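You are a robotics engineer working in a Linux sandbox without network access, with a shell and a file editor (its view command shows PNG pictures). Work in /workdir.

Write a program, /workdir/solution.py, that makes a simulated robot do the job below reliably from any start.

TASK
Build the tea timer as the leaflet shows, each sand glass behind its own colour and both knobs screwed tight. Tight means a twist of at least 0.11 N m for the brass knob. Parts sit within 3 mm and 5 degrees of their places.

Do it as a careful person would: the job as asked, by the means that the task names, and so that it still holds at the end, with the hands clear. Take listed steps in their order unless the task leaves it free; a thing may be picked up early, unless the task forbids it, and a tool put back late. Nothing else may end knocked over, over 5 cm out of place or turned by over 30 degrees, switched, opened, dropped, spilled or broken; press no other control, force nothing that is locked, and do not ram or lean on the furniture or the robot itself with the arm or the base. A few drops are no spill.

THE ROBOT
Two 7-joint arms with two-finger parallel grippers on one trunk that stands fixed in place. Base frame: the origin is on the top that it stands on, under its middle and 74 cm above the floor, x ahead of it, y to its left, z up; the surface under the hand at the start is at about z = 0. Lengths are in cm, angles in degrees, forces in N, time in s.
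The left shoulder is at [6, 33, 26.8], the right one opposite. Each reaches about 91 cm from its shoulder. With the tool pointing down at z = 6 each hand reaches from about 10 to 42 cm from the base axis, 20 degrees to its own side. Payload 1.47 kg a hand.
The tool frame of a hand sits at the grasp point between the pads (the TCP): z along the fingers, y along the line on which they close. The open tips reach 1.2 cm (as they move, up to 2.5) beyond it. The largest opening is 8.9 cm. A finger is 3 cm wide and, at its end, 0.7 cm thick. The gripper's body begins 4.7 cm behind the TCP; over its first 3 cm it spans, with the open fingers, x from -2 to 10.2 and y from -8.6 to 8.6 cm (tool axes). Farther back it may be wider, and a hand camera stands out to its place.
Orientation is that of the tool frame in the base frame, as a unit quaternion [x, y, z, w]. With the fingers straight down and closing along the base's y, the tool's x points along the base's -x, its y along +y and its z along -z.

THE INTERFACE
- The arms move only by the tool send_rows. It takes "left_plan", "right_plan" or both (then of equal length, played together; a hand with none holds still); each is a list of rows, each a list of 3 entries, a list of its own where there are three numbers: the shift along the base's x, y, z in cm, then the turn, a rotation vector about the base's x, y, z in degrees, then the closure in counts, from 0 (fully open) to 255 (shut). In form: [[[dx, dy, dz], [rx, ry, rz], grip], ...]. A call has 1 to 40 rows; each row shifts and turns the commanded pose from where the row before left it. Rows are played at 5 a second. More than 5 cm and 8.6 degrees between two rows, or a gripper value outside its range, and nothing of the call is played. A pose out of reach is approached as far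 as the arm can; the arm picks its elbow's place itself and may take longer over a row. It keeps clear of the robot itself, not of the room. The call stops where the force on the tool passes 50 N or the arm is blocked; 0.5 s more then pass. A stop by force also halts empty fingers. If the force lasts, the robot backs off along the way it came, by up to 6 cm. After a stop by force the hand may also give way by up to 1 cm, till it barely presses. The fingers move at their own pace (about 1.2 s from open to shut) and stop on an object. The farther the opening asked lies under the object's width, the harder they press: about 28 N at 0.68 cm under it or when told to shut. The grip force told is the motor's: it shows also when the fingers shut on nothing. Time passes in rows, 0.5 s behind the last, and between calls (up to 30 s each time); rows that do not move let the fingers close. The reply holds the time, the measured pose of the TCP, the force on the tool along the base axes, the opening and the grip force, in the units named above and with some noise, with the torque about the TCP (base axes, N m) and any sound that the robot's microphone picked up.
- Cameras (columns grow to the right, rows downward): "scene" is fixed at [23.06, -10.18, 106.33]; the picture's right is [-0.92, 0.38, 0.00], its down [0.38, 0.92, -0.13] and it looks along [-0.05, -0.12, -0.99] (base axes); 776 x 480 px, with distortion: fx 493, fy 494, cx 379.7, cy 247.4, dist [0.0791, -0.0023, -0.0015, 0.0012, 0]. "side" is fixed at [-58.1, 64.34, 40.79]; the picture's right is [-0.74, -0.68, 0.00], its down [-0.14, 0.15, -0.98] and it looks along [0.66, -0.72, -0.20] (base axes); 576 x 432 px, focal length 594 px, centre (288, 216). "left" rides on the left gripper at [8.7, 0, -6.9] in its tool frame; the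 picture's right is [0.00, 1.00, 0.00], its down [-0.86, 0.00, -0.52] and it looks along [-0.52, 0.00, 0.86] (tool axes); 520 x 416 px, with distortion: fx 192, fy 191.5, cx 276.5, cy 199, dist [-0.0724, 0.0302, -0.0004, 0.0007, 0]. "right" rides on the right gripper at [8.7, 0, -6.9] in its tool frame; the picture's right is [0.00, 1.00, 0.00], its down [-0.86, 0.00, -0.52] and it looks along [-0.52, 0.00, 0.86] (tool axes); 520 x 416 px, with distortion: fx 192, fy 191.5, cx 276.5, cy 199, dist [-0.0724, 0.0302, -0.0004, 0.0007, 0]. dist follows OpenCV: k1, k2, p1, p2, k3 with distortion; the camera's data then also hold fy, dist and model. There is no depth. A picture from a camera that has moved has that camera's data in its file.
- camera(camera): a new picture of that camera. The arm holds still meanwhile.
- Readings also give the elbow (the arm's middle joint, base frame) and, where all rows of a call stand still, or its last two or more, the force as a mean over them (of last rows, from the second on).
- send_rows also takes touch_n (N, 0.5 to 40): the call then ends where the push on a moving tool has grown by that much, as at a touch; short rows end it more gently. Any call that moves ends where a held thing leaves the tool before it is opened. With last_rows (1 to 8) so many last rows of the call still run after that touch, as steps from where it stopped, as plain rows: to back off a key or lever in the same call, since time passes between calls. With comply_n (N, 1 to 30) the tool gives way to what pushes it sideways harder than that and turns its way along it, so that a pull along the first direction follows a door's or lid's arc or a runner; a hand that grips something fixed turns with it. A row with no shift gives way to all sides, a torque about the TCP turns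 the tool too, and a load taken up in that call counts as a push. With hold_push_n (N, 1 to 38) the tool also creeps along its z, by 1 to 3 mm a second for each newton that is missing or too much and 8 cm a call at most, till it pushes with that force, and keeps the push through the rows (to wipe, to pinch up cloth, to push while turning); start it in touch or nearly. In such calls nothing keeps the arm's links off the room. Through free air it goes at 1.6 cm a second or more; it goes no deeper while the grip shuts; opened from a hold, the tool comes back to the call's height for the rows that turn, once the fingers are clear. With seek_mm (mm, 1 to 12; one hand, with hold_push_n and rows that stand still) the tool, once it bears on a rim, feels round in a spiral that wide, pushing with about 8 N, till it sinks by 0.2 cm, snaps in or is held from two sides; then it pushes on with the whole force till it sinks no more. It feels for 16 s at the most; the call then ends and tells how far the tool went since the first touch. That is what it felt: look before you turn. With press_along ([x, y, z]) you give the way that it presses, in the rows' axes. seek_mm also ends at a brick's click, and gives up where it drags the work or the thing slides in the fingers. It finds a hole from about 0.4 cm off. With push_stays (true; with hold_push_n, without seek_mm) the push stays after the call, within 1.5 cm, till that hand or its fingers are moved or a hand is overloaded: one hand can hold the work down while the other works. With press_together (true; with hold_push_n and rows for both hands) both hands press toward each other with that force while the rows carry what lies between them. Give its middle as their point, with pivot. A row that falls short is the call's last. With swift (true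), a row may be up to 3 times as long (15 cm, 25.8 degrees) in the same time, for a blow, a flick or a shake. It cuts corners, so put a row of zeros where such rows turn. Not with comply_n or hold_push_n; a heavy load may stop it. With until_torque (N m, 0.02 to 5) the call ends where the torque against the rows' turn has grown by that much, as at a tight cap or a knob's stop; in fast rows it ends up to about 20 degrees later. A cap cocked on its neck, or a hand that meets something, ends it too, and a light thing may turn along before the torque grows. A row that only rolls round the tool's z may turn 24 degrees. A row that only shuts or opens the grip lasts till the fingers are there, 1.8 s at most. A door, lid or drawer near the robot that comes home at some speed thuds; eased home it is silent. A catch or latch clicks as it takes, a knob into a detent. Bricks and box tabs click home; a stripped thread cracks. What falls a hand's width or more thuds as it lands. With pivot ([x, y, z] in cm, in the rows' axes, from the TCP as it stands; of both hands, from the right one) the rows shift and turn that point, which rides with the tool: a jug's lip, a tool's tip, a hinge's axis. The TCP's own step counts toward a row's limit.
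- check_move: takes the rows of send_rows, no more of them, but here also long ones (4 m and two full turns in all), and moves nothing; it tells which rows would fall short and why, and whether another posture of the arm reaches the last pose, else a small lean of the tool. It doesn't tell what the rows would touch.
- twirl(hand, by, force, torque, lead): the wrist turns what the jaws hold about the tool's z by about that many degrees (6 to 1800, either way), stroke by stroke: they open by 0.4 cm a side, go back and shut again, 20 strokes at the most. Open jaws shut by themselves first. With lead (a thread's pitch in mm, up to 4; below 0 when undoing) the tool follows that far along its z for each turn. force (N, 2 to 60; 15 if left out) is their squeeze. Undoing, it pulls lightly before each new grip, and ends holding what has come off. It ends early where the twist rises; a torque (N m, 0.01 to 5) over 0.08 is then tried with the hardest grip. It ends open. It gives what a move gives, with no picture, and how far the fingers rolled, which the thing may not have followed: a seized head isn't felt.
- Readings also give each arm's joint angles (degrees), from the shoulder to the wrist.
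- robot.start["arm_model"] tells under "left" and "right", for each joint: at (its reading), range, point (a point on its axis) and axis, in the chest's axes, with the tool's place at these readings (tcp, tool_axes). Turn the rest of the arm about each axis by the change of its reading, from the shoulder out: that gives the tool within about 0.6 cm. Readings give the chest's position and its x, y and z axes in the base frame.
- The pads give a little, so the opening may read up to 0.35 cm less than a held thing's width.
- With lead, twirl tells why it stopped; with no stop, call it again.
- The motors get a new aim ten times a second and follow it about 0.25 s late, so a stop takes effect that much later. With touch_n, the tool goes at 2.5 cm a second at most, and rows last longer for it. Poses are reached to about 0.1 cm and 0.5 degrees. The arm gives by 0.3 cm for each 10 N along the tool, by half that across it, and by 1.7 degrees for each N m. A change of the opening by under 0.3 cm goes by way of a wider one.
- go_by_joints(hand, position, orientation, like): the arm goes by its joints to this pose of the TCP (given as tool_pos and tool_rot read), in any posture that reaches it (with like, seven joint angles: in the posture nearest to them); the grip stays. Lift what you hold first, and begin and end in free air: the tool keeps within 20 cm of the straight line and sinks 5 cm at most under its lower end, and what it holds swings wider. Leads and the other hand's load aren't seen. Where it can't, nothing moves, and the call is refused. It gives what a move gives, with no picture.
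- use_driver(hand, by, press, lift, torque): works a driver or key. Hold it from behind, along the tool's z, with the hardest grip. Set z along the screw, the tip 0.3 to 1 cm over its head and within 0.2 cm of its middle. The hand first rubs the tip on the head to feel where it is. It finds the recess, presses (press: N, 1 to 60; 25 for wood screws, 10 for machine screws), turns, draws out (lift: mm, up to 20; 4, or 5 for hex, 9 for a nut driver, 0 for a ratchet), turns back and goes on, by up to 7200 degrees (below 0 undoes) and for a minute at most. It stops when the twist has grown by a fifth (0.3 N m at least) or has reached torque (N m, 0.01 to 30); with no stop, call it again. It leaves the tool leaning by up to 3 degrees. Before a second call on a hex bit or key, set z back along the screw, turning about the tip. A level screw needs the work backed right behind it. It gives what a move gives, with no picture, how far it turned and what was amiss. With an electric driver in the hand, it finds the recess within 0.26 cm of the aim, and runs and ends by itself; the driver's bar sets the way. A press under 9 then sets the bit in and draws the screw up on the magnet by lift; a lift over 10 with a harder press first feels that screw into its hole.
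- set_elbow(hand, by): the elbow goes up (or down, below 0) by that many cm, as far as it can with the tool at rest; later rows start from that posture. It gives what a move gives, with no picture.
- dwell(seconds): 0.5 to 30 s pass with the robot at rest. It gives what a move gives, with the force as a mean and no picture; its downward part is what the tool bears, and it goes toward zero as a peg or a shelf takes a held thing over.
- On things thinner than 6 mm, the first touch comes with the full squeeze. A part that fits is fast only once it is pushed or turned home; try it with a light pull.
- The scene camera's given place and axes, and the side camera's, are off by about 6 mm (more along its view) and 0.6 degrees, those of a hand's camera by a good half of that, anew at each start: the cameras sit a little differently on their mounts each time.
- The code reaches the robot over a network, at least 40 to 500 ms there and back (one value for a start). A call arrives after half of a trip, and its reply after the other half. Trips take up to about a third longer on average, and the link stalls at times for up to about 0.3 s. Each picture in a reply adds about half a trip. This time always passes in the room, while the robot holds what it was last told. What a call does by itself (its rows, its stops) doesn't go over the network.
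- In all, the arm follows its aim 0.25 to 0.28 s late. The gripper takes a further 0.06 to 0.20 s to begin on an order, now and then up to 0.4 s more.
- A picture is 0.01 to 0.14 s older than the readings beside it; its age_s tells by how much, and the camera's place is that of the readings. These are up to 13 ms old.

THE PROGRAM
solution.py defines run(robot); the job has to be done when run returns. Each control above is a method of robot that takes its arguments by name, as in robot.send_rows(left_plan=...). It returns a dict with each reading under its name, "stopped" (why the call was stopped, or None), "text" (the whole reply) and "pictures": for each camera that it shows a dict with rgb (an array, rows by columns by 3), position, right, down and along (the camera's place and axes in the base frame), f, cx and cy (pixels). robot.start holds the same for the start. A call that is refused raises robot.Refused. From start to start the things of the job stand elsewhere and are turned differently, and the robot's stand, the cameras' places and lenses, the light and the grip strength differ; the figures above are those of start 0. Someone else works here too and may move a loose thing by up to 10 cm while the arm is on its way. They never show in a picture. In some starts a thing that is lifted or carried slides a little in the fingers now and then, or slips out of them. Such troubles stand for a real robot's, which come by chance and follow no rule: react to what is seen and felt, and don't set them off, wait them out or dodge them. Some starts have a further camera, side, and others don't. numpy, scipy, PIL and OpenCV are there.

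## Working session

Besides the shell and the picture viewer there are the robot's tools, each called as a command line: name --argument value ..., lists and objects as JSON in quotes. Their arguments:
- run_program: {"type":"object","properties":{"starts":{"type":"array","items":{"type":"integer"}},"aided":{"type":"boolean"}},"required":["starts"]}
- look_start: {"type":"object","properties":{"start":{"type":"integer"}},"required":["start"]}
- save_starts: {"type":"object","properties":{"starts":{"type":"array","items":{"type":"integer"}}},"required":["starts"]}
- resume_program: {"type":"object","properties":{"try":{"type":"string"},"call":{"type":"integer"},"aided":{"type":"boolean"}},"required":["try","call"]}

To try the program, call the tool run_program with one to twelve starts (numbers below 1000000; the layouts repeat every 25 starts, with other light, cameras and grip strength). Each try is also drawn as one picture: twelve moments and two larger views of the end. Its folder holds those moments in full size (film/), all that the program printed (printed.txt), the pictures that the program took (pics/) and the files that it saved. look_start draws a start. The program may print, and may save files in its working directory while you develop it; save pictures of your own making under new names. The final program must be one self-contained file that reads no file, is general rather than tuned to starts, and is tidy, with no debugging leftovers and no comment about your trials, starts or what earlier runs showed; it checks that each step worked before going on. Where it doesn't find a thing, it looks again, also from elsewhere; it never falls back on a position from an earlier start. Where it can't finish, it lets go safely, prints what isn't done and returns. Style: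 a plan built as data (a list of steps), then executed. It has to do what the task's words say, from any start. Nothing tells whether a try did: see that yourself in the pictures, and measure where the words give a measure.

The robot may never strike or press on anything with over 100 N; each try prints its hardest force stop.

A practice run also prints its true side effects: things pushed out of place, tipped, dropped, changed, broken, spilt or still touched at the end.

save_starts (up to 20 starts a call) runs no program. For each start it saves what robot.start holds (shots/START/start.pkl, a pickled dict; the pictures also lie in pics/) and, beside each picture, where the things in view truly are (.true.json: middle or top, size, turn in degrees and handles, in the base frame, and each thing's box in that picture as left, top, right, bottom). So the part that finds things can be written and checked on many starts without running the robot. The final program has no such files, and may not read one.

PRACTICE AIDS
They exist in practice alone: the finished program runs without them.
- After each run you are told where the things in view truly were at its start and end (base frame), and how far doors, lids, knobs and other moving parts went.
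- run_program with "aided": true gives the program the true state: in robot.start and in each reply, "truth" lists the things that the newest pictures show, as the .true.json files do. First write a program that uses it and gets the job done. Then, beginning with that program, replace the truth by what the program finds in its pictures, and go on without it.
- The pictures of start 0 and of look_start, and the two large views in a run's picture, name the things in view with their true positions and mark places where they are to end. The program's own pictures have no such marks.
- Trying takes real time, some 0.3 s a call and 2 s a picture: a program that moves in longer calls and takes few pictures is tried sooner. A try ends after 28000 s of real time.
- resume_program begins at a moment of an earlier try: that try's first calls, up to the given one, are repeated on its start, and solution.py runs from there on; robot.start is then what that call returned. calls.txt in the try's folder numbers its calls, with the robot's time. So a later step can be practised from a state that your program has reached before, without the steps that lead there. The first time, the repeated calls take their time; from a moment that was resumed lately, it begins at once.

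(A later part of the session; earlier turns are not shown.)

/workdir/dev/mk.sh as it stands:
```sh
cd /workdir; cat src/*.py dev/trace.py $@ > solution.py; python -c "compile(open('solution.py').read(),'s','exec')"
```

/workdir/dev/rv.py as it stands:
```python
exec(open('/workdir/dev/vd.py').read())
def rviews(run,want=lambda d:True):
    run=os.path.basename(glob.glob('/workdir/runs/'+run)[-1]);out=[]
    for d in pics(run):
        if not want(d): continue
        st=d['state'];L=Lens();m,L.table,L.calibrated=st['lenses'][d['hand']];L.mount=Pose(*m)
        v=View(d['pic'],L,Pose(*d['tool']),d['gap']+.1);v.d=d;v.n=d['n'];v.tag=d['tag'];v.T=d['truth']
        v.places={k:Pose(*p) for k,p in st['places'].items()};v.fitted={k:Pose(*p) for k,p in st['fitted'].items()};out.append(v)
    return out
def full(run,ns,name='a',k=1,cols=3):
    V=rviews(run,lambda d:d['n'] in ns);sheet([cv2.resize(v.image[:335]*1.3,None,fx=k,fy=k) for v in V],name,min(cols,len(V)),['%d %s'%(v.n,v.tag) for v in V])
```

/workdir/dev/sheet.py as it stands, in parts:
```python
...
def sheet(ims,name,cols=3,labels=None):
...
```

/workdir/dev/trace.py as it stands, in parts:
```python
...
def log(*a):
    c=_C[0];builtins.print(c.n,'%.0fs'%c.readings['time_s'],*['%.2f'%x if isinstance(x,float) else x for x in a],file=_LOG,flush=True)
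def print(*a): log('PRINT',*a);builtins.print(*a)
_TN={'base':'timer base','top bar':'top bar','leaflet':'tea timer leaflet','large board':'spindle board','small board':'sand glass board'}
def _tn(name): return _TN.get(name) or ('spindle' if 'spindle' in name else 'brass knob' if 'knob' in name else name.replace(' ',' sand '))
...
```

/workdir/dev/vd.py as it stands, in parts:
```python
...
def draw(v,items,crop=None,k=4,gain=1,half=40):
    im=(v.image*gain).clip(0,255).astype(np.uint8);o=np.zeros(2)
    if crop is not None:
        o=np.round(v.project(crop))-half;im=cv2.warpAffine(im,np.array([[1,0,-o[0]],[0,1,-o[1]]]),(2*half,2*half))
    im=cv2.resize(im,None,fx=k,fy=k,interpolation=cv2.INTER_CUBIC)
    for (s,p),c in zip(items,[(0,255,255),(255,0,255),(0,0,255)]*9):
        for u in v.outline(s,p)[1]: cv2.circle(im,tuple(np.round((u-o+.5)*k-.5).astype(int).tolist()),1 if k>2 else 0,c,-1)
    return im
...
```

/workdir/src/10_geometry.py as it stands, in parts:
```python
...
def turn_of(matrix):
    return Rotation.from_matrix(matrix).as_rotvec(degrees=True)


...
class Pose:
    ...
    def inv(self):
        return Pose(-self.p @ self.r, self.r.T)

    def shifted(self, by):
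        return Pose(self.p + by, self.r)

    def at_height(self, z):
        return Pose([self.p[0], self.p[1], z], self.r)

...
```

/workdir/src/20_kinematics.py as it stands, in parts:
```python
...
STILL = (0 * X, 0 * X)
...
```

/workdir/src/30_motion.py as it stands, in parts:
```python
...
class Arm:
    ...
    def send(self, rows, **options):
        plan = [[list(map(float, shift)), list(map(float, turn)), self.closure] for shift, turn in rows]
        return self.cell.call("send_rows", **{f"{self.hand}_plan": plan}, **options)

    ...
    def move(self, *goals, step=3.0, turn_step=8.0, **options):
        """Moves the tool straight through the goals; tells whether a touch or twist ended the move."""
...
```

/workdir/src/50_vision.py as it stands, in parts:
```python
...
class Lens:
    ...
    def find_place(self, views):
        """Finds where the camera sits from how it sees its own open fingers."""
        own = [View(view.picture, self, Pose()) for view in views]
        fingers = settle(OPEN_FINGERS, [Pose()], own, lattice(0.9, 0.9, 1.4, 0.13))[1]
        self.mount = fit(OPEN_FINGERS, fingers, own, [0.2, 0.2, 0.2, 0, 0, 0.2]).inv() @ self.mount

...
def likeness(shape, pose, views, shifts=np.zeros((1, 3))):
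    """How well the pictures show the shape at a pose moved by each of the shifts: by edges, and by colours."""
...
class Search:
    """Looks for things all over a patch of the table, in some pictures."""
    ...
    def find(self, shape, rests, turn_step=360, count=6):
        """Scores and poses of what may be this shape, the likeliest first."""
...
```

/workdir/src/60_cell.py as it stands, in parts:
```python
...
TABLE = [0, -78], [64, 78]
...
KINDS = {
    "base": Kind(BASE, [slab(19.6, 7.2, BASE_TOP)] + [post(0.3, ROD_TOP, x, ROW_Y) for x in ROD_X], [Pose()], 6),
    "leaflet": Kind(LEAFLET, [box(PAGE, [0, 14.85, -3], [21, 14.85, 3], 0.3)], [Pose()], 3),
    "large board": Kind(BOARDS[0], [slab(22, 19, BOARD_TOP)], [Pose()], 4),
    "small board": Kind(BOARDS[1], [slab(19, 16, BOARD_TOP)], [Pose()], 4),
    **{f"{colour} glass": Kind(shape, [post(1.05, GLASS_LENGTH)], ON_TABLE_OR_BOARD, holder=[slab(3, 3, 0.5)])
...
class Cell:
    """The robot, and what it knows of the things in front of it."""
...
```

```bash
cd /workdir && cut -c1-190 runs/025_start127/log.txt | head -20; echo; grep -v "^.* tap \|caught" runs/025_start110/log.txt | cut -c1-170 | head -90
```

```text
22 28s find leaflet False
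43 54s find leaflet False
63 85s find leaflet False
63 85s EXC Traceback (most recent call last):
  File "solution.py", line 1529, in run
    try: _run(robot)
         ~~~~^^^^^^^
  File "solution.py", line 1477, in run
    cell.survey()
    ~~~~~~~~~~~^^
  File "solution.py", line 1141, in survey
    raise Trouble(f"not in sight: {', '.join(missing)}")
<run_path>.Trouble: not in sight: leaflet

63 85s end

39 60s ===== green glass left lean 0 [0.  0.  9.8] 0.21 [ 45. -21.  15. 125.   6.  75.  27.] cpu 5
60 111s find base True [0.77 0.95] [ 18.46 -18.18   0.  ] 0.00 T-est [0.04 0.18 0.  ] tilt 0 yaw -0.0
70 124s confirm green glass True [0.72 1.  ] d [ 0.05 -0.09] 0.0 T-est [-0.07  0.02 -0.05] tilt 0
82 142s confirm base True [0.76 0.94] d [0.02 0.03] -0.2 T-est [-0.02  0.04  0.  ] tilt 0 yaw 0.1
82 142s green glass in hand 0.80 0.84 [-0.04  0.01  0.07] [-0.01  0.44  0.  ] T-est [-0.04 -0.05 -0.02] tilt 0
85 146s confirm base True [0.74 0.53] d [-0.05  0.01] 0.2 T-est [0.03 0.03 0.  ] tilt 0 yaw -0.0
85 146s green glass in hand 0.75 0.78 [-0.04  0.01  0.07] [-0.01  0.43  0.  ] T-est [ 0.04 -0.04 -0.03] tilt 0
88 153s green glass seated 0.02 T-est [-0.05 -0.04 -0.07] tilt 0
94 161s confirm base True [0.76 0.75] d [ 0.02 -0.03] -0.2 T-est [0.01 0.06 0.  ] tilt 0 yaw 0.1
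94 161s green glass check [0.69 0.97] [-0.01 -0.    0.08] T-est [-0.04 -0.04 -0.05] tilt 0 
94 161s ===== red glass right lean 15 [0.63 0.   9.72] 0.32 [48.  8.  8. 94.  9. 89. 40.] cpu 7
106 188s confirm red glass True [0.62 1.  ] d [ 0.05 -0.06] 0.0 T-est [ 0.04 -0.   -0.05] tilt 0
118 206s confirm base True [0.69 0.94] d [0.09 0.06] 0.0 T-est [-0.08 -0.    0.  ] tilt 0 yaw 0.1
118 206s red glass in hand 0.80 0.80 [-0.07  0.01  0.05] [ 0.    0.52 -0.  ] T-est [-0.05 -0.05  0.02] tilt 0
121 210s confirm base True [0.66 0.73] d [-0.03 -0.01] 0.1 T-est [-0.05  0.01  0.  ] tilt 0 yaw 0.0
121 210s red glass in hand 0.34 0.34 [-0.56  0.01  0.09] [ 0.01  3.84 -0.01] T-est [-0.1  -0.08 -0.08] tilt 0
149 260s TROUBLE the red glass doesn't go in
157 269s confirm base True [0.66 0.93] d [-0.   -0.01] -0.1 T-est [-0.04  0.01  0.  ] tilt 0 yaw 0.1
157 269s red glass in hand 0.66 0.79 [ 0.47  0.01 -0.01] [ 0.02 -3.12  0.  ] T-est [ 0.16  0.13 -0.07] tilt 4
160 273s confirm base True [0.66 0.72] d [-0.03 -0.02] 0.1 T-est [-0.02  0.04  0.  ] tilt 0 yaw -0.0
160 273s red glass in hand 0.35 0.37 [-0.29  0.01  0.02] [ 0.01  1.92 -0.  ] T-est [ 0.   -0.04 -0.08] tilt 1
177 305s red glass seated 0.10 T-est [ 0.09  0.04 -0.05] tilt 2
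183 312s confirm base True [0.74 0.9 ] d [0.   0.02] 0.0 T-est [-0.02  0.02  0.  ] tilt 0 yaw -0.1
183 312s red glass check [0.63 1.  ] [-0.01 -0.   -0.01] T-est [-0.01 -0.02 -0.05] tilt 0 
183 312s ===== yellow glass right lean 15 [0.63 0.   9.72] 0.19 [ 68.  -0.  -3. 105.  14.  82.  62.] cpu 5
192 327s confirm yellow glass True [0.6 0.8] d [ 0.1 -0.1] 0.0 T-est [ 0.02 -0.01 -0.05] tilt 0
204 346s confirm base True [0.73 0.99] d [ 0. -0.] -0.1 T-est [-0.02  0.02  0.  ] tilt 0 yaw 0.0
204 346s yellow glass in hand 0.79 0.79 [-0.1   0.02  0.04] [ 0.    0.66 -0.01] T-est [ 0.04  0.   -0.04] tilt 0
207 350s confirm base True [0.68 0.71] d [0.02 0.03] -0.1 T-est [-0.04 -0.01  0.  ] tilt 0 yaw 0.1
207 350s yellow glass in hand 0.32 0.33 [-0.5   0.    0.09] [-0.    3.46 -0.  ] T-est [-0.01 -0.01 -0.02] tilt 0
214 365s yellow glass seated 0.00 T-est [-0.03  0.02 -0.05] tilt 0
220 372s confirm base True [0.69 0.91] d [-0.02 -0.01] 0.0 T-est [-0.02 -0.    0.  ] tilt 0 yaw 0.1
220 372s yellow glass check [0.55 1.  ] [-0.01  0.    0.02] T-est [-0.04 -0.08 -0.05] tilt 0 
220 372s ===== first spindle right lean 0 [0.   0.   8.45] 0.36 [ 11. -47.  -9. 143.  -6.  84.   6.] cpu 1
230 385s confirm first spindle True [0.77 1.  ] d [-0.13  0.12] 0.0 T-est [ 0.01 -0.02 -0.03] tilt 0
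242 404s confirm base True [0.53 0.89] d [-0.03 -0.09] 0.1 T-est [0.01 0.08 0.  ] tilt 0 yaw 0.0
242 404s first spindle in hand 0.77 0.86 [0.08 0.02 0.06] [-0.   -0.63 -0.  ] T-est [-0.04  0.05  0.  ] tilt 0
245 408s confirm base True [0.5  0.91] d [0.01 0.01] -0.0 T-est [-0.    0.08  0.  ] tilt 0 yaw 0.0
245 408s first spindle in hand 0.72 0.82 [0.08 0.01 0.06] [ 0.01 -0.6  -0.  ] T-est [-0.06  0.04  0.01] tilt 0
248 415s first spindle seated 9.41 T-est [-0.08  0.   -0.04] tilt 2
248 415s TROUBLE the first spindle doesn't go all the way down
256 423s confirm base True [0.64 0.96] d [-0.03  0.  ] -0.0 T-est [0.03 0.08 0.  ] tilt 0 yaw 0.1
256 423s first spindle in hand 0.82 0.87 [-0.05  0.01  0.05] [ 0.    0.38 -0.  ] T-est [-0.03  0.02  0.02] tilt 1
259 426s confirm base True [0.63 1.  ] d [-0.01  0.  ] -0.0 T-est [0.03 0.07 0.  ] tilt 0 yaw 0.1
259 426s first spindle in hand 0.77 0.84 [-0.06  0.01  0.05] [ 0.02  0.49 -0.  ] T-est [-0.    0.02  0.02] tilt 1
262 438s first spindle seated -0.02 T-est [ 0.01  0.02 -0.  ] tilt 1
268 445s confirm base True [0.67 0.93] d [-0.04  0.01] -0.1 T-est [0.07 0.06 0.  ] tilt 0 yaw 0.2
268 445s first spindle check [0.67 0.77] [-0.01 -0.01 -0.03] T-est [ 0.03 -0.1  -0.03] tilt 0 
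268 445s ===== second spindle right lean 15 [0.63 0.   8.37] 2.23 [  3. -22. -13. 126. 162. -67.  56.] cpu 5
280 467s confirm second spindle True [0.76 0.91] d [-0.11  0.13] 0.0 T-est [-0.01 -0.03 -0.03] tilt 0
292 488s confirm base True [0.74 0.89] d [0.15 0.07] 0.2 T-est [-0.08 -0.01  0.  ] tilt 0 yaw -0.0
292 488s second spindle in hand 0.86 0.86 [0.06 0.   0.07] [ 0.01 -0.7  -0.  ] T-est [-0.01 -0.05  0.04] tilt 0
295 492s confirm base True [0.71 0.87] d [-0.03  0.01] -0.1 T-est [-0.05 -0.02  0.  ] tilt 0 yaw 0.1
295 492s second spindle in hand 0.85 0.85 [0.06 0.01 0.07] [ 0.01 -0.69 -0.  ] T-est [ 0.02 -0.02  0.  ] tilt 0
298 504s second spindle seated -0.03 T-est [-0.01  0.01  0.  ] tilt 0
304 511s confirm base True [0.65 0.87] d [ 0.03 -0.01] -0.2 T-est [-0.08 -0.01  0.  ] tilt 0 yaw 0.2
304 511s second spindle check [0.38 0.32] [-0.   -0.   -0.04] T-est [-0.01 -0.04 -0.02] tilt 0 
304 511s TROUBLE the second spindle isn't where it should be
318 529s find second spindle False
334 548s find second spindle False
343 562s find second spindle False
359 584s find second spindle False
359 584s EXC e second spindle isn't where it should be

During handling of the above exception, another exception occurred:

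Traceback (most recent call last):
  File "solution.py", line 1529, in run
    try: _run(robot)
         ~~~~^^^^^^^
  File "solution.py", line 1479, in run
    carry_out(cell, step)
    ~~~~~~~~~^^^^^^^^^^^^
  File "solution.py", line 1472, in carry_out
    handling.recover(trouble)
    ~~~~~~~~~~~~~~~~^^^^^^^^^
  File "solution.py", line 1444, in recover
    self.cell.find_again(astray)
    ~~~~~~~~~~~~~~~~~~~~^^^^^^^^
  File "solution.py", line 1118, in find_again
    raise Trouble(f"the {name} is nowhere to be seen")
<run_path>.Trouble: the second spindle is nowhere to be seen

359 584s end
```

```bash
cd /workdir && cat > dev/a1.py <<'E'
exec(open('/workdir/dev/rv.py').read())
V=rviews('025_start127')
print([(v.n,v.tag,v.d['hand'],v.tool.p.round()) for v in V])
full('025_start127',[v.n for v in V[:6]],k=.9)
E
python dev/a1.py
```

```text
[(9, 'look_from', 'right', array([ 30., -32.,  32.])), (16, 'look_from', 'right', array([ 30., -20.,  32.])), (19, 'look_from', 'right', array([30., -7., 32.])), (22, 'look_from', 'right', array([30., 10., 32.])), (32, 'look_from', 'left', array([30., 32., 32.])), (37, 'look_from', 'left', array([30., 20., 32.])), (40, 'look_from', 'left', array([30.,  7., 32.])), (43, 'look_from', 'left', array([ 30., -10.,  32.])), (50, 'look_from', 'right', array([ 30., -32.,  32.])), (57, 'look_from', 'right', array([ 30., -20.,  32.])), (60, 'look_from', 'right', array([30., -7., 32.])), (63, 'look_from', 'right', array([30., 10., 32.]))]
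```

View /workdir/pics/a.png

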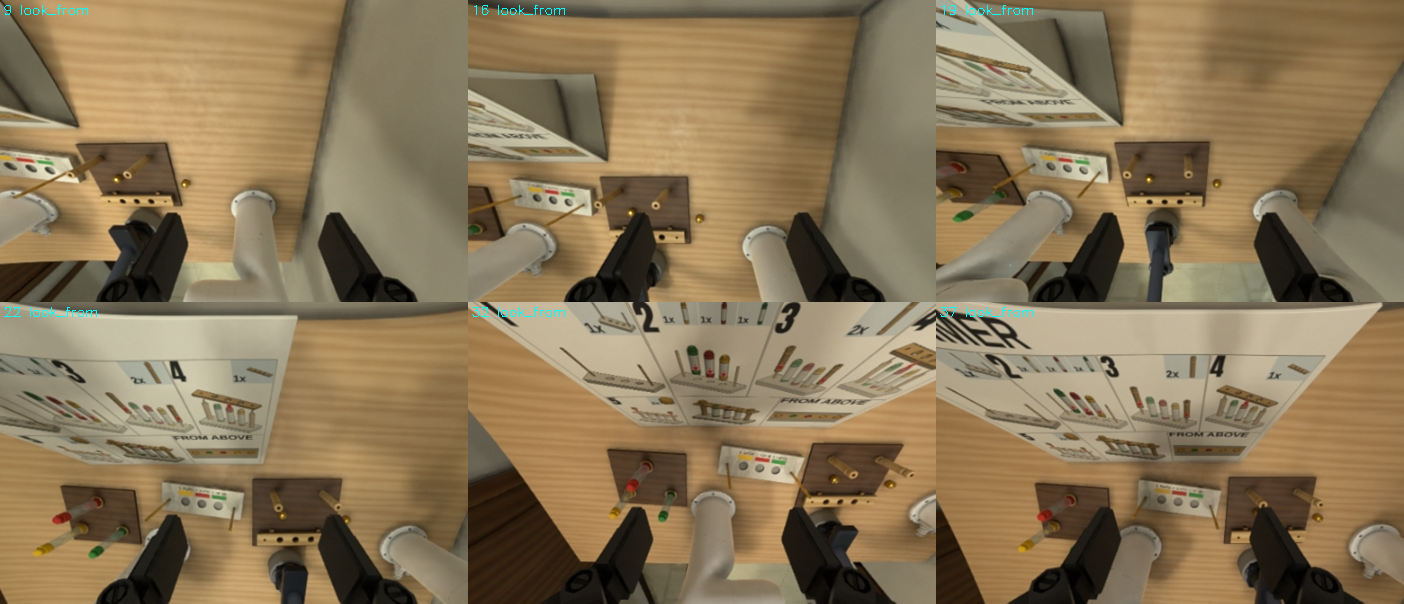

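```bash
cd /workdir && cat > dev/a2.py <<'E'
exec(open('/workdir/dev/rv.py').read())
for run in ['025_start127','025_start103','025_start104','025_start109','025_start110','025_start114']:
    V=rviews(run,lambda d:d['tag']=='look_from' and d['hand']=='right' and d['n']<30)
    T={}
    for v in V:
        for t in v.T: T[t['name']]=t
    V[0].lens.find_place(V)
    for v in V: v.lens=V[0].lens
    S=Search(V,*TABLE)
    print(run,len(V),V[0].lens.table,T['tea timer leaflet']['centre'],T['tea timer leaflet']['yaw'])
    for name in ['leaflet','base','large board','small board']:
        k=KINDS[name]
        print('  ',name,[(round(s,2),p.p[:2].round(1),round(p.yaw),np.ravel(likeness(k.shape,p,V))) for s,p in S.find(k.shape,k.rests,k.turn_step)[:2]])
    if '127' in run: sheet([v.stuff['white'][:335]*255 for v in V],'a',2)
E
python dev/a2.py | sed 's/np.float64//g; s/array//g'
```

```text
025_start127 4 [134.11 110.63  75.54] [38.9, 27.9, 13.3] -90.0
   leaflet [((0.62), ([ 59.7, -23.7]), 91, ([0.44, 0.47])), ((0.62), ([59.7,  8.8]), 89, ([0.47, 0.42]))]
   base [((0.86), ([20.4, 21.9]), 82, ([0.75, 0.97])), ((0.29), ([54.6, 38.4]), 90, ([0.18, 0.4 ]))]
   large board [((0.68), ([16.3, -1.5]), 91, ([0.73, 0.63])), ((0.53), ([21.6, -1.7]), 88, ([0.53, 0.51]))]
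   small board [((0.54), ([18. , -0.2]), -90, ([0.57, 0.5 ])), ((0.51), ([16.5, -4.5]), 0, ([0.52, 0.49]))]
025_start103 4 [154.2  116.73  72.51] [52.7, -22.1, 13.3] -97.0
   leaflet [((0.83), ([ 43.6, -20.9]), -97, ([0.71, 0.94])), ((0.63), ([ 44.2, -16.1]), -97, ([0.46, 0.79]))]
   base [((0.84), ([ 18.4, -12.8]), 92, ([0.73, 0.95])), ((0.23), ([ 21.7, -12.6]), -88, ([0.11, 0.35]))]
   large board [((0.53), ([ 29.7, -38.4]), 88, ([0.72, 0.34])), ((0.49), ([ 35.1, -38.6]), 88, ([0.52, 0.46]))]
   small board [((0.76), ([32.6, 13.8]), -93, ([0.83, 0.68])), ((0.46), ([ 33.3, -40.1]), -90, ([0.48, 0.43]))]
025_start104 5 [131.11 108.77  70.38] [49.7, -32.5, 13.3] -84.0
   leaflet [((0.83), ([ 40.5, -33.8]), -83, ([0.71, 0.96])), ((0.82), ([43.8, 39.9]), 0, ([0.76, 0.88]))]
   base [((0.84), ([ 23., -24.]), 178, ([0.73, 0.95])), ((0.23), ([ 53.7, -39.8]), 66, ([0.13, 0.32]))]
   large board [((0.71), ([ 24.9, -41.9]), -89, ([0.79, 0.63])), ((0.55), ([16.4, -4.7]), -158, ([0.52, 0.57]))]
   small board [((0.8), ([19.2, -3.6]), 112, ([0.78, 0.82])), ((0.57), ([ 24.8, -38.9]), 0, ([0.58, 0.57]))]
025_start109 5 [118.43  93.55  59.65] [53.4, -24.8, 13.3] -95.0
   leaflet [((0.83), ([ 44. , -24.6]), -94, ([0.68, 0.98])), ((0.69), ([ 44.2, -19.8]), -94, ([0.56, 0.83]))]
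   base [((0.81), ([ 27.9, -21.6]), 158, ([0.71, 0.91])), ((0.24), ([ 42.8, -26.9]), 164, ([0.18, 0.29]))]
   large board [((0.72), ([ 27.3, -43.1]), 90, ([0.79, 0.63])), ((0.53), ([ 33. , -43.1]), 89, ([0.47, 0.59]))]
   small board [((0.77), ([27.3,  5.1]), -88, ([0.78, 0.77])), ((0.58), ([ 27.3, -39.9]), 1, ([0.59, 0.57]))]
025_start110 5 [119.74 103.77  71.81] [51.8, -25.7, 13.3] -98.0
   leaflet [((0.81), ([ 42.6, -24.5]), -98, ([0.74, 0.9 ])), ((0.61), ([ 41.8, -29.7]), -98, ([0.45, 0.77]))]
   base [((0.82), ([ 18.6, -18.2]), -140, ([0.73, 0.91])), ((0.23), ([ 16.8, -15.5]), 28, ([0.1 , 0.36]))]
   large board [((0.7), ([ 24.7, -39.6]), -90, ([0.75, 0.65])), ((0.52), ([22. ,  4.6]), -160, ([0.54, 0.51]))]
   small board [((0.77), ([25. ,  5.7]), -70, ([0.81, 0.72])), ((0.53), ([ 24.9, -36.6]), 1, ([0.45, 0.6 ]))]
025_start114 5 [154.59 120.95  79.18] [52.3, -14.6, 13.3] -100.0
   leaflet [((0.85), ([ 43. , -12.9]), -100, ([0.77, 0.94])), ((0.69), ([44. , -8.1]), -100, ([0.54, 0.83]))]
   base [((0.84), ([ 17.5, -19.7]), 170, ([0.76, 0.92])), ((0.22), ([ 18.4, -16.5]), -22, ([0.08, 0.36]))]
   large board [((0.64), ([ 27. , -44.7]), 85, ([0.75, 0.51])), ((0.5), ([29. ,  8.1]), -163, ([0.5, 0.5]))]
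   small board [((0.77), ([26. ,  7.2]), 108, ([0.82, 0.71])), ((0.54), ([ 27.6, -41.7]), -5, ([0.6 , 0.49]))]
```

View /workdir/pics/a.png

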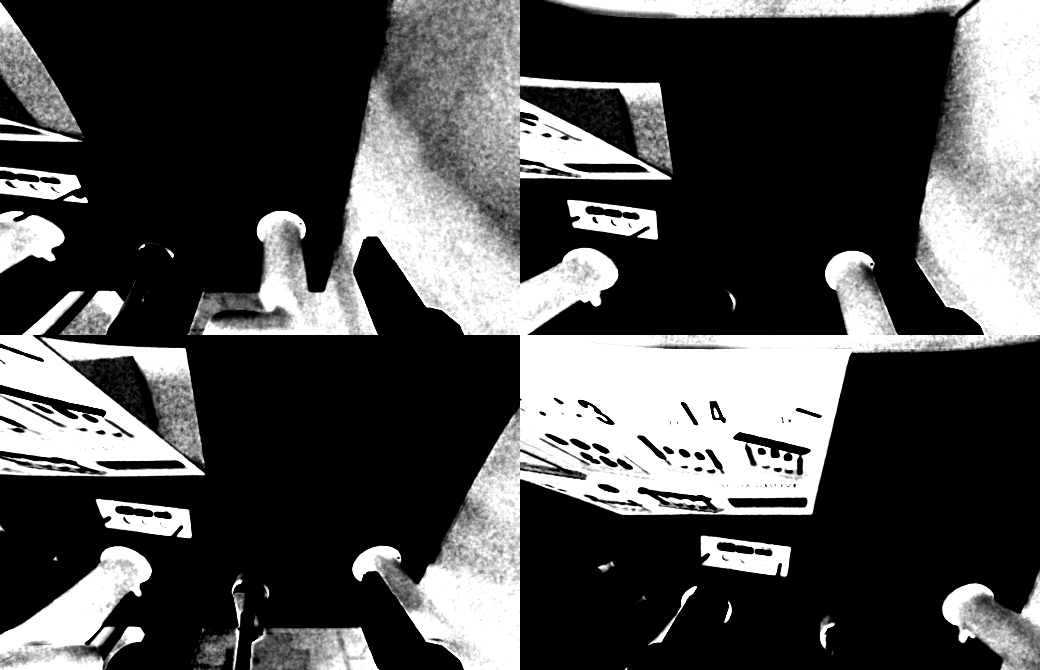

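```bash
cd /workdir && for r in 103 104 109 110 114; do echo == $r; grep -B3 "all the way" runs/025_start$r/log.txt | grep -v "TROUBLE\|confirm\|^--" | cut -c1-150; done; echo; for r in 103 104 109 110 114; do echo == $r; grep " tap " runs/025_start$r/log.txt | awk '{print $3,$4}' | uniq -c | tr '\n' ';'; echo; done
```

```text
== 103
268 448s second spindle tap 0.12 0 depth -0.01 miss [0.11 0.  ] T-est [-0.08 -0.01 -0.04] tilt 0
270 453s second spindle tap -0.12 0 depth 0.89 miss [ 0.01 -0.01] T-est [-0.01  0.03 -0.04] tilt 0
271 454s second spindle seated 9.54 T-est [-0.03 -0.05 -0.07] tilt 1
== 104
206 359s second spindle in hand 0.70 0.71 [0.05 0.   0.07] [ 0.   -0.41  0.  ] T-est [-0.05 -0.01 -0.02] tilt 0
208 365s second spindle tap 0 0 depth 0.94 miss [-0.02 -0.05] T-est [0.02 0.05 0.01] tilt 0
209 366s second spindle seated 9.45 T-est [-0.04  0.03  0.02] tilt 1
== 109
201 262s first spindle tap 0.38 0 depth -0.14 miss [-0.01 -0.01] T-est [ 0.05 -0.03 -0.16] tilt 3
203 267s first spindle tap -0.38 0 depth 1.10 miss [0.03 0.06] T-est [ 0.05 -0.05 -0.13] tilt 3
204 269s first spindle seated 7.30 T-est [ 0.07 -0.1  -0.13] tilt 3
287 374s second spindle in hand 0.85 0.85 [-0.03 -0.01  0.02] [0.02 0.2  0.  ] T-est [-0.1   0.05 -0.05] tilt 0
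289 378s second spindle tap 0 0 depth 0.54 miss [0.09 0.04] T-est [-0.1   0.03  0.02] tilt 0
290 380s second spindle seated 9.43 T-est [-0.09 -0.    0.04] tilt 1
301 389s second spindle in hand 0.88 0.88 [ 0.04 -0.01  0.03] [-0.04 -0.4   0.  ] T-est [-0.02  0.07  0.03] tilt 1
303 393s second spindle tap 0 0 depth 0.95 miss [ 0.02 -0.03] T-est [-0.03 -0.    0.02] tilt 1
304 394s second spindle seated 9.41 T-est [-0.03 -0.   -0.04] tilt 1
353 452s top bar tap 0 0 depth 0.02 miss [-0.05 -0.01] T-est [-0.14  0.02  0.02] tilt 0
355 456s top bar tap 0.12 0 depth 0.92 miss [0.03 0.02] T-est [-0.13  0.07  0.02] tilt 0
356 458s top bar seated 0.45 T-est [-0.15  0.08  0.  ] tilt 3
== 110
245 408s first spindle in hand 0.72 0.82 [0.08 0.01 0.06] [ 0.01 -0.6  -0.  ] T-est [-0.06  0.04  0.01] tilt 0
247 414s first spindle tap 0 0 depth 0.95 miss [0.05 0.02] T-est [-0.04  0.05  0.02] tilt 0
248 415s first spindle seated 9.41 T-est [-0.08  0.   -0.04] tilt 2
== 114
247 404s top bar in hand 0.67 0.68 [ 0.04 -0.04  0.12] [ 0.    0.28 -0.02] T-est [-0.03  0.04  0.06] tilt 0
249 410s top bar tap 0 0 depth 1.01 miss [-0.02 -0.01] T-est [-0.   -0.02  0.01] tilt 0
250 412s top bar seated 0.36 T-est [ 0.02 -0.04  0.09] tilt 2

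== 103
      3 green glass;      3 red glass;      2 yellow glass;      1 first spindle;      4 second spindle;      3 top bar;      1 first knob;      3 second knob;
== 104
      1 green glass;      1 red glass;      1 yellow glass;      1 first spindle;      3 second spindle;      3 top bar;     17 first knob;      1 second knob;
== 109
      4 green glass;      1 red glass;      3 yellow glass;     29 first spindle;      3 second spindle;      4 top bar;      3 first knob;      3 second knob;
== 110
      1 green glass;     22 red glass;      3 yellow glass;      2 first spindle;      1 second spindle;
== 114
      1 green glass;      1 red glass;      2 yellow glass;      1 first spindle;      1 second spindle;      2 top bar;      1 first knob;      3 second knob;
```

```bash
cd /workdir && for r in 103 109; do echo == $r; grep " tap \|=====\|in hand" runs/025_start$r/log.txt | cut -d' ' -f3- | sed 's/ glass//; s/ spindle/S/; s/depth/d/; s/  */ /g; s/T-est//' | cut -c1-100 | head -62; done
```

```text
== 103
===== green right lean 15 [0.63 0. 9.72] 0.32 [50. 6. 5. 97. 12. 85. 53.] cpu 8
green in hand 0.80 0.80 [-0.05 0.01 0.07] [ 0. 0.45 -0. ]  [-0.03 -0.07 -0.03] tilt 0
green in hand 0.81 0.81 [-0.01 0. 0.05] [-0. 0.16 -0. ]  [-0.05 -0.04 -0.01] tilt 0
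green tap 0 0 d 0.03 miss [-0. 0.16]  [-0.04 0. -0.02] tilt 0
green tap 0.12 0 d -0.02 miss [-0.02 0.08]  [-0.07 -0.01 0.03] tilt 0
green tap -0.12 0 d 0.79 miss [0.02 0.02]  [ 0.02 -0.03 -0.06] tilt 0
===== red right lean 0 [0. 0. 9.8] 0.22 [56. 16. 1. 85. -0. 79. 42.] cpu 2
red in hand 0.82 0.85 [-0.01 0. 0.07] [ 0. 0.26 -0. ]  [-0.03 -0.04 -0.02] tilt 0
red in hand 0.76 0.78 [-0. -0.01 0.06] [-0.02 0.15 0. ]  [ 0.04 -0.03 0.01] tilt 0
red tap 0 0 d 0.07 miss [ 0.08 -0.09]  [0.02 0.03 0.02] tilt 0
red tap 0.12 0 d 0.04 miss [0.02 0.06]  [ 0.02 -0. -0.01] tilt 0
red tap -0.12 0 d 0.79 miss [ 0.03 -0.03]  [-0.06 0.06 -0.06] tilt 0
===== yellow right lean 0 [0. 0. 9.8] 0.26 [67. 19. -2. 80. 1. 80. 66.] cpu 2
yellow in hand 0.74 0.84 [-0.07 -0.03 0.14] [-0.07 0.37 0. ]  [ 0. -0.06 -0.04] tilt 1
yellow in hand 0.65 0.75 [-0.03 -0.01 0.16] [-0.03 0.27 0. ]  [-0.04 -0.09 0.03] tilt 1
yellow tap 0 0 d 0.17 miss [0.01 0.06]  [-0.06 -0.05 0.02] tilt 1
yellow tap 0.12 0 d 0.83 miss [-0.02 0.05]  [-0.01 -0.03 -0.02] tilt 1
===== firstS right lean 15 [0.63 0. 8.37] 0.18 [ 17. -23. -9. 126. -9. 91. -20.] cpu 4
firstS in hand 0.89 0.89 [ 0.06 -0.01 0.05] [-0.04 -0.62 0. ]  [-0.02 0. -0.01] tilt 0
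firstS in hand 0.89 0.89 [ 0.06 -0.01 0.06] [-0.02 -0.54 0. ]  [-0.05 -0.02 -0.02] tilt 0
firstS tap 0 0 d 1.23 miss [0.06 0.06]  [-0.03 0.04 0. ] tilt 0
===== secondS right lean 0 [0. 0. 8.45] 0.24 [-19. -32. -3. 134. -1. 78. -36.] cpu 2
secondS in hand 0.66 0.81 [0.03 0. 0.19] [ 0.01 -0.23 0. ]  [0.01 0.02 0.13] tilt 0
secondS in hand 0.76 0.81 [0. 0. 0.] [ 0.01 0.01 -0. ]  [ 0.01 -0.03 -0.1 ] tilt 0
secondS tap 0 0 d 0.07 miss [ 0.08 -0.05]  [ 0.01 -0.05 -0.06] tilt 0
secondS tap 0.12 0 d -0.01 miss [0.11 0. ]  [-0.08 -0.01 -0.04] tilt 0
secondS tap -0.12 0 d 0.89 miss [ 0.01 -0.01]  [-0.01 0.03 -0.04] tilt 0
secondS in hand 0.82 0.83 [ 0.18 0. -0.01] [-0. -1.44 -0. ]  [-0.05 -0.02 -0.07] tilt 0
secondS in hand 0.79 0.81 [-0.14 0.01 0.03] [ 0.01 1.21 -0. ]  [ 0.01 -0.09 -0.08] tilt 1
secondS tap 0 0 d 1.17 miss [ 0.04 -0.01]  [-0.05 -0.05 -0.06] tilt 1
===== top bar right lean 25 [1.04 0. 2.05] 2.12 [-59. -35. 14. 135. 24. 98. 41.] cpu 1
top bar in hand 0.22 0.66 [ 0.3 0.01 -0.58] [ 0. -3.11 -0.05]  [ 0.01 0.32 -0.58] tilt 3
top bar in hand 0.82 0.82 [ 0.1 -0.01 0.03] [-0.01 -0.16 -0.11]  [-0.03 0.08 -0. ] tilt 1
top bar tap 0 0 d -0.04 miss [0.03 0.01]  [-0.01 0.07 -0.03] tilt 0
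top bar tap 0.12 0 d 0.05 miss [ 0.05 -0.02]  [-0.03 0.03 0.06] tilt 0
top bar tap -0.12 0 d 1.27 miss [ 0.08 -0.03]  [ 0.05 0.04 -0.02] tilt 0
===== first knob right lean 15 [0.63 0. 2.95] 3.24 [ 39. -12. -7. 116. -5. 91. -12.] cpu 5
first knob in hand 0.44 0.56 [-0.02 0. 0.05] [ 0. 0. -0.]  [0.02 0.08 0.02] tilt 0
first knob in hand 0.34 0.53 [-0.01 0. 0.04] [ 0. -0. -0.]  [0.06 0.08 0.01] tilt 0
first knob tap 0 0 d 0.36 miss [-0.03 -0.01]  [0.04 0.04 0.01] tilt 0
===== second knob right lean 0 [0. 0. 2.65] 5.59 [ 12. -49. -22. 141. -17. 86. -47.] cpu 4
second knob in hand 0.88 0.90 [ 0.01 -0. 0.08] [-0. -0. 0.]  [ 0.07 0.01 -0.01] tilt 0
second knob in hand 0.60 0.62 [ 0.03 -0. 0.08] [-0. 0. 0.]  [ 0.07 0.05 -0.04] tilt 0
second knob tap 0 0 d 0.06 miss [0.05 0.01]  [-0.02 0.02 0.01] tilt 0
second knob tap 0.12 0 d 0.07 miss [ 0.03 -0.01]  [0.02 0.04 0.02] tilt 0
second knob tap -0.12 0 d 0.37 miss [-0. 0.02]  [0.08 0.06 0.02] tilt 0
== 109
===== green right lean 0 [0. 0. 9.8] 1.56 [ 49. -20. 11. 125. 4. 75. 28.] cpu 2
green in hand 0.81 0.84 [ 0.11 0.02 -0.1 ] [ 0.04 -0.43 0. ]  [ 0.04 -0.03 -0.16] tilt 1
green in hand 0.50 0.79 [ 0.17 0.02 -0.25] [ 0.04 -0.79 0. ]  [ 0.11 0. -0.27] tilt 1
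green tap 0 0 d 0.12 miss [-0. 0.06]  [-0.05 -0.03 -0.03] tilt 1
green tap 0.12 0 d 0.08 miss [-0.01 0.02]  [-0.06 0.02 -0.07] tilt 1
green tap -0.12 0 d 0.08 miss [ 0.06 -0.03]  [-0.08 0.05 -0.07] tilt 1
green tap 0 0 d 0.78 miss [-0.05 0. ]  [ 0.01 0.02 -0.07] tilt 1
===== red right lean 0 [0. 0. 9.8] 0.16 [ 53. -3. 3. 108. 0. 75. 71.] cpu 2
red in hand 0.84 0.86 [-0.07 -0.03 0.03] [-0.06 0.64 0.01]  [-0.08 0.08 0.02] tilt 0
red in hand 0.40 0.40 [ 0.1 -0.01 0.03] [-0.02 -0.39 -0. ]  [-0.03 0.01 -0.04] tilt 0
red tap 0 0 d 0.79 miss [-0.01 -0.04]  [-0.07 -0.02 -0.06] tilt 0
===== yellow right lean 0 [0. 0. 9.8] 0.19 [ 64. -1. 4. 106. 0. 75. -7.] cpu 2
yellow in hand 0.86 0.86 [-0.07 0.01 -0.01] [ 0.03 0.62 -0. ]  [-0.02 -0.02 -0.03] tilt 0
yellow in hand 0.83 0.83 [-0.02 0.02 -0. ] [ 0.05 0.41 -0. ]  [ 0. 0.03 -0.08] tilt 0
yellow tap 0 0 d 0.14 miss [-0.04 0.01]  [-0.04 -0. -0.01] tilt 0
yellow tap 0.12 0 d 0.01 miss [ 0.01 -0.02]  [-0.02 0.02 -0.04] tilt 0
yellow tap -0.12 0 d 0.79 miss [ 0.04 -0.05]  [-0.01 0.07 -0.06] tilt 0
===== firstS right lean 0 [0. 0. 8.45] 0.15 [ -4. -41. -3. 140. -2. 81. 54.] cpu 2
firstS in hand 0.72 0.80 [-0.01 -0. 0.05] [ 0.04 -0.02 0. ]  [-0.06 0.09 0.02] tilt 1
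firstS in hand 0.68 0.76 [-0.34 -0.01 0.14] [ 0. 2.71 -0. ]  [-0.03 0.12 0.01] tilt 1
firstS tap 0 0 d -0.13 miss [ 0.09 -0.01]  [ 0.02 -0.05 -0.16] tilt 3
firstS tap 0.12 0 d -0.10 miss [-0.02 0.03]  [ 0.08 -0.06 -0.13] tilt 3
firstS tap -0.12 0 d -0.07 miss [ 0.02 -0.01]  [ 0.04 -0. -0.1 ] tilt 3
firstS tap 0 0 d -0.11 miss [-0.05 0.03]  [ 0.07 -0.08 -0.14] tilt 3
firstS tap 0 0.12 d -0.11 miss [-0. -0.1]  [ 0.05 -0.04 -0.14] tilt 3
firstS tap 0 -0.12 d -0.09 miss [ 0.01 -0.02]  [ 0.07 -0.03 -0.12] tilt 3
firstS tap 0.25 0 d -0.11 miss [-0.01 0.07]  [ 0.06 -0.08 -0.14] tilt 3
firstS tap -0.25 0 d -0.05 miss [ 0.07 -0.02]  [ 0.09 -0.06 -0.18] tilt 3
firstS tap 0.14 0.12 d -0.11 miss [ 0.03 -0.03]  [ 0.09 -0.05 -0.14] tilt 3
firstS tap -0.14 -0.12 d -0.08 miss [ 0.03 -0.02]  [ 0.04 -0.03 -0.11] tilt 3
firstS tap 0.14 -0.12 d -0.11 miss [0.02 0.03]  [ 0.04 -0.04 -0.14] tilt 3
firstS tap -0.14 0.12 d -0.08 miss [-0.01 0.03]  [ 0.04 -0.04 -0.11] tilt 3
firstS tap 0.38 0 d -0.14 miss [-0.01 -0.01]  [ 0.05 -0.03 -0.16] tilt 3
firstS tap -0.38 0 d 1.10 miss [0.03 0.06]  [ 0.05 -0.05 -0.13] tilt 3
firstS in hand 0.82 0.86 [ 0.17 0. -0.03] [-0. -1.72 -0. ]  [ 0.1 -0.06 -0.08] tilt 5
firstS in hand 0.88 0.88 [ 0.36 0. -0.05] [ 0. -2.86 0. ]  [ 0.09 0.02 -0.1 ] tilt 3
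firstS tap 0 0 d 0.02 miss [-0.01 -0.03]  [-0.02 -0.01 -0.01] tilt 0
firstS tap 0.12 0 d 0.02 miss [0.05 0.03]  [-0.01 0. -0.01] tilt 0
firstS tap -0.12 0 d 0.03 miss [ 0.03 -0.01]  [-0.06 0.04 0. ] tilt 0
firstS tap 0 0 d 0.02 miss [0.03 0. ]  [-0.07 0.07 -0.01] tilt 0
firstS tap 0 0.12 d 0.01 miss [0.09 0.03]  [-0.08 0.06 -0.02] tilt 0
firstS tap 0 -0.12 d 0.04 miss [ 0.04 -0.06]  [-0.01 0.05 0.02] tilt 0
firstS tap 0.25 0 d -0.01 miss [ 0.05 -0.04]  [ 0. 0.02 -0.03] tilt 0
firstS tap -0.25 0 d 0.01 miss [ 0.01 -0.09]  [-0.09 0.05 -0.02] tilt 0
firstS tap 0.14 0.12 d -0.02 miss [ 0.03 -0.04]  [-0.03 0.05 -0.05] tilt 0
firstS tap -0.14 -0.12 d -0.01 miss [ 0.05 -0.06]  [-0.09 0. -0.03] tilt 0
firstS tap 0.14 -0.12 d 0.01 miss [ 0.07 -0.03]  [-0.08 0.08 -0.01] tilt 0
firstS tap -0.14 0.12 d -0.00 miss [ 0.14 -0.05]  [-0.07 0.1 -0.03] tilt 0
firstS tap 0.38 0 d -0.01 miss [-0.01 -0.06]  [-0.06 -0.04 -0.03] tilt 0
firstS tap -0.38 0 d 0.06 miss [-0.02 -0.01]  [-0.07 0.02 -0.07] tilt 0
firstS in hand 0.83 0.83 [ 0. 0. -0.02] [ 0.01 -0.15 0. ]  [-0.1 -0.06 -0.04] tilt 0
firstS in hand 0.80 0.80 [-0. 0. -0.01] [ 0.02 -0.05 -0. ]  [-0.03 0.01 -0.02] tilt 0
firstS tap 0 0 d 1.18 miss [-0. -0.01]  [-0.06 -0.05 -0.05] tilt 0
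===== secondS right lean 15 [0.63 0. 8.37] 0.12 [-21. -21. -1. 125. -9. 88. -36.] cpu 5
secondS in hand 0.89 0.89 [-0.03 -0.01 0.02] [0.02 0.17 0. ]  [-0.07 0.05 0.03] tilt 0
secondS in hand 0.85 0.85 [-0.03 -0.01 0.02] [0.02 0.2 0. ]  [-0.1 0.05 -0.05] tilt 0
secondS tap 0 0 d 0.54 miss [0.09 0.04]  [-0.1 0.03 0.02] tilt 0
secondS in hand 0.87 0.87 [ 0.03 -0.01 0.03] [-0.04 -0.37 0. ]  [-0.03 0.05 -0.02] tilt 1
secondS in hand 0.88 0.88 [ 0.04 -0.01 0.03] [-0.04 -0.4 0. ]  [-0.02 0.07 0.03] tilt 1
secondS tap 0 0 d 0.95 miss [ 0.02 -0.03]  [-0.03 -0. 0.02] tilt 1
secondS in hand 0.86 0.86 [ 0.12 -0. 0.03] [ 0.01 -1.21 0. ]  [-0.01 0.07 -0.03] tilt 1
secondS in hand 0.85 0.85 [ 0.13 -0. 0.03] [ 0.01 -1.23 0.01]  [-0.05 0.02 0.01] tilt 1
```

```bash
cd /workdir && cat > dev/a3.py <<'E'
exec(open('/workdir/dev/rv.py').read())
ims=[];lab=[]
for run,ns in [('025_start109',range(160,290)),('025_start110',range(115,125))]:
    V=rviews(run,lambda d:d['tag']=='bring_to_seat' and d['n'] in ns)
    for v in V[:8]:
        ims.append(draw(v,[],v.tool([0,0,3.5]),3,1.3,55));lab.append(run[-3:]+' %d'%v.n)
sheet(ims,'a',5,lab)
E
python dev/a3.py
```

```text
(no output)
```

View /workdir/pics/a.png

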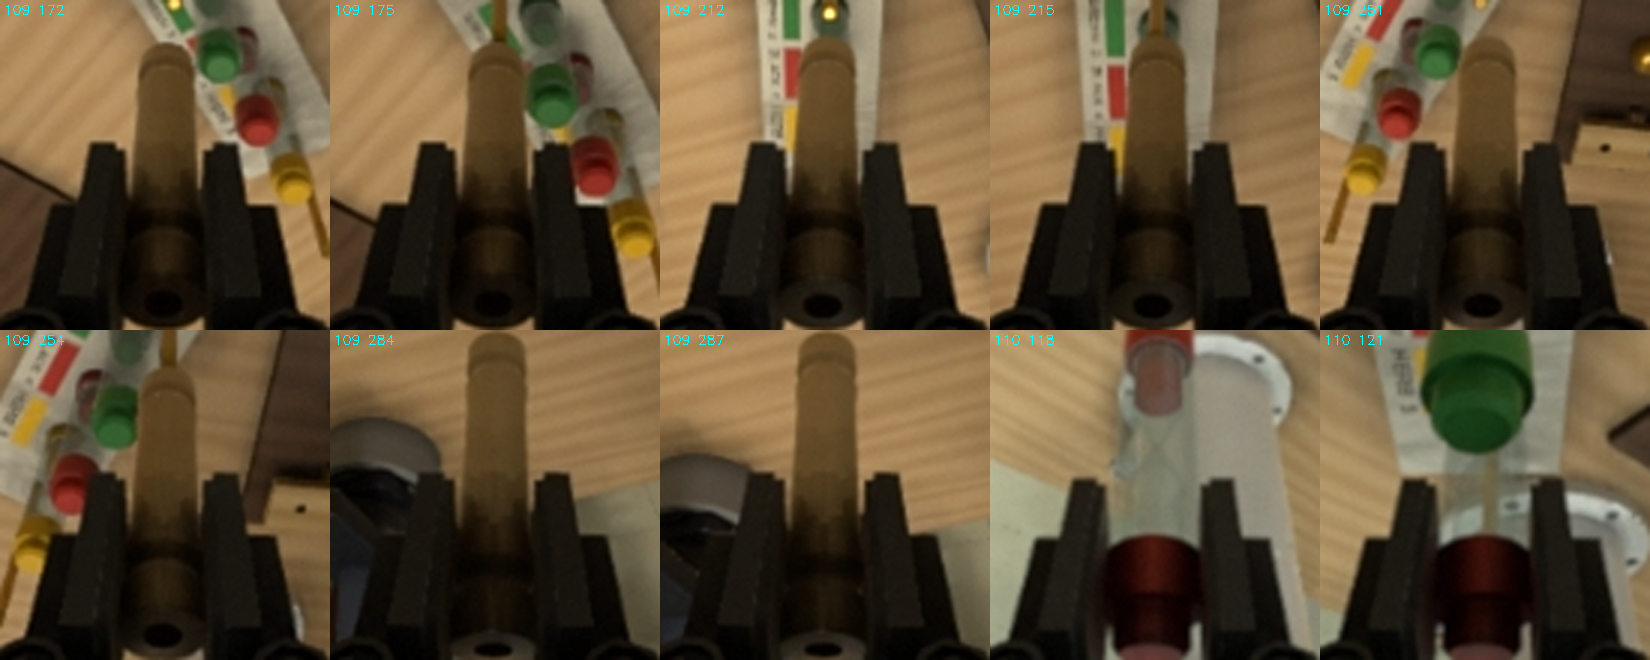

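```bash
cd /workdir && cat > dev/exp13.py <<'E'
def _run(robot):
    cell=Cell(robot);arm=cell.arms['left']
    arm.move(arm.aim.at_height(36))
    def err(tag):
        e=arm.aim.inv()@arm.pose
        log(tag,np.round(e.p*100),np.round(turn_of(e.r)*100),'tip',np.round((e([0,0,9])-[0,0,9])*100))
    for i in range(5): arm.send([STILL]);err('still')
    for i in range(2): arm.send([STILL]*20);err('still20')
    for i in range(4):
        arm.move(arm.aim.shifted(-.6*Z),step=.12,touch_n=2.5);err('down')
        arm.move(arm.aim.shifted(.6*Z));err('up')
    for i in range(5):
        arm.move(arm.aim.shifted(-.12*Z),step=.12,touch_n=2.5);err('small')
    for i in range(4):
        arm.move(arm.aim.shifted(.03*X),step=.12);err('tiny')
E
sh dev/mk.sh dev/exp13.py
```

```text
(no output)
```

run_program --starts '[0]' --aided true

```text
start 0: the program ran to its end; ended at 35 s after 25 calls; force stops 0; side effects: none; picture: runs/026_start0/film.png
truly, at the start (base frame, cm): timer base middle [22.0, -17.9, 6.3], turned -36.0 degrees; green sand glass middle [19.4, 1.7, 6.0], turned 177.0 degrees; red sand glass middle [27.6, 6.8, 6.0], turned 177.0 degrees; yellow sand glass middle [20.0, 12.7, 6.0], turned 177.0 degrees; top bar middle [23.3, -42.8, 2.5], turned -96.0 degrees; spindle middle [35.9, -38.1, 5.2], turned 174.0 degrees; spindle middle [34.6, -50.1, 5.2], turned 174.0 degrees; brass knob middle [30.1, -32.8, 1.9], turned -131.0 degrees; brass knob middle [28.5, -44.9, 1.9], turned 156.0 degrees; tea timer leaflet middle [53.8, -14.2, 13.3], turned -90.0 degrees; sand glass board middle [23.2, 7.0, 0.9], turned -93.0 degrees; spindle board middle [29.3, -43.5, 1.5], turned -96.0 degrees
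truly, at the end (base frame, cm): timer base middle [22.0, -17.9, 6.3], turned -36.0 degrees; green sand glass middle [19.4, 1.7, 6.0], turned 177.0 degrees; red sand glass middle [27.6, 6.8, 6.0], turned 177.0 degrees; yellow sand glass middle [20.0, 12.7, 6.0], turned 177.0 degrees; top bar middle [23.3, -42.8, 2.5], turned -96.0 degrees; spindle middle [35.9, -38.1, 5.2], turned 174.0 degrees; spindle middle [34.6, -50.1, 5.2], turned 174.0 degrees; brass knob middle [30.1, -32.8, 1.9], turned -131.0 degrees; brass knob middle [28.5, -44.9, 1.9], turned 156.0 degrees; tea timer leaflet middle [53.8, -14.2, 13.3], turned -90.0 degrees; spindle board middle [29.3, -43.5, 1.5], turned -96.0 degrees; sand glass board middle [23.2, 7.0, 0.9], turned -93.0 degrees
```

```bash
cd /workdir && cat $(ls -d runs/* | tail -1)/log.txt | sed 's/\.//g; s/  */ /g'
```

```text
2 2s still [3 1 2] [0 0 0] tip [3 1 2]
3 3s still [3 1 1] [0 0 0] tip [3 1 1]
4 4s still [3 1 1] [0 0 0] tip [3 1 1]
5 5s still [3 1 1] [0 0 0] tip [3 1 1]
6 6s still [3 1 1] [0 0 0] tip [3 1 1]
7 11s still20 [3 1 1] [0 0 0] tip [3 1 1]
8 16s still20 [3 1 1] [0 0 0] tip [3 1 1]
9 17s down [ 2 -1 -5] [0 0 0] tip [ 2 -1 -5]
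10 18s up [ 9 -10 -2] [0 0 0] tip [ 9 -10 -2]
11 20s down [-5 -2 0] [0 0 0] tip [-5 -2 0]
12 21s up [-1 -5 6] [0 0 0] tip [-1 -5 6]
13 23s down [-1 -2 -2] [0 0 0] tip [-1 -2 -2]
14 24s up [-8 -8 5] [0 0 0] tip [-8 -8 5]
15 25s down [ 2 -5 -4] [0 0 0] tip [ 2 -5 -4]
16 26s up [ 4 -6 -4] [0 0 0] tip [ 4 -6 -4]
17 27s small [-4 6 -4] [0 0 0] tip [-4 6 -4]
18 28s small [-3 5 0] [0 0 0] tip [-3 5 0]
19 29s small [-2 5 -2] [0 0 0] tip [-2 5 -2]
20 30s small [-3 6 -5] [0 0 0] tip [-3 6 -5]
21 31s small [-4 4 -5] [0 0 0] tip [-4 4 -5]
22 32s tiny [-1 4 -5] [0 0 0] tip [-1 4 -5]
23 33s tiny [-4 -1 -1] [0 0 0] tip [-4 -1 -1]
24 34s tiny [-1 -2 -4] [0 0 0] tip [-1 -2 -4]
25 34s tiny [ 2 -2 -4] [0 0 0] tip [ 2 -2 -4]
25 34s end
```

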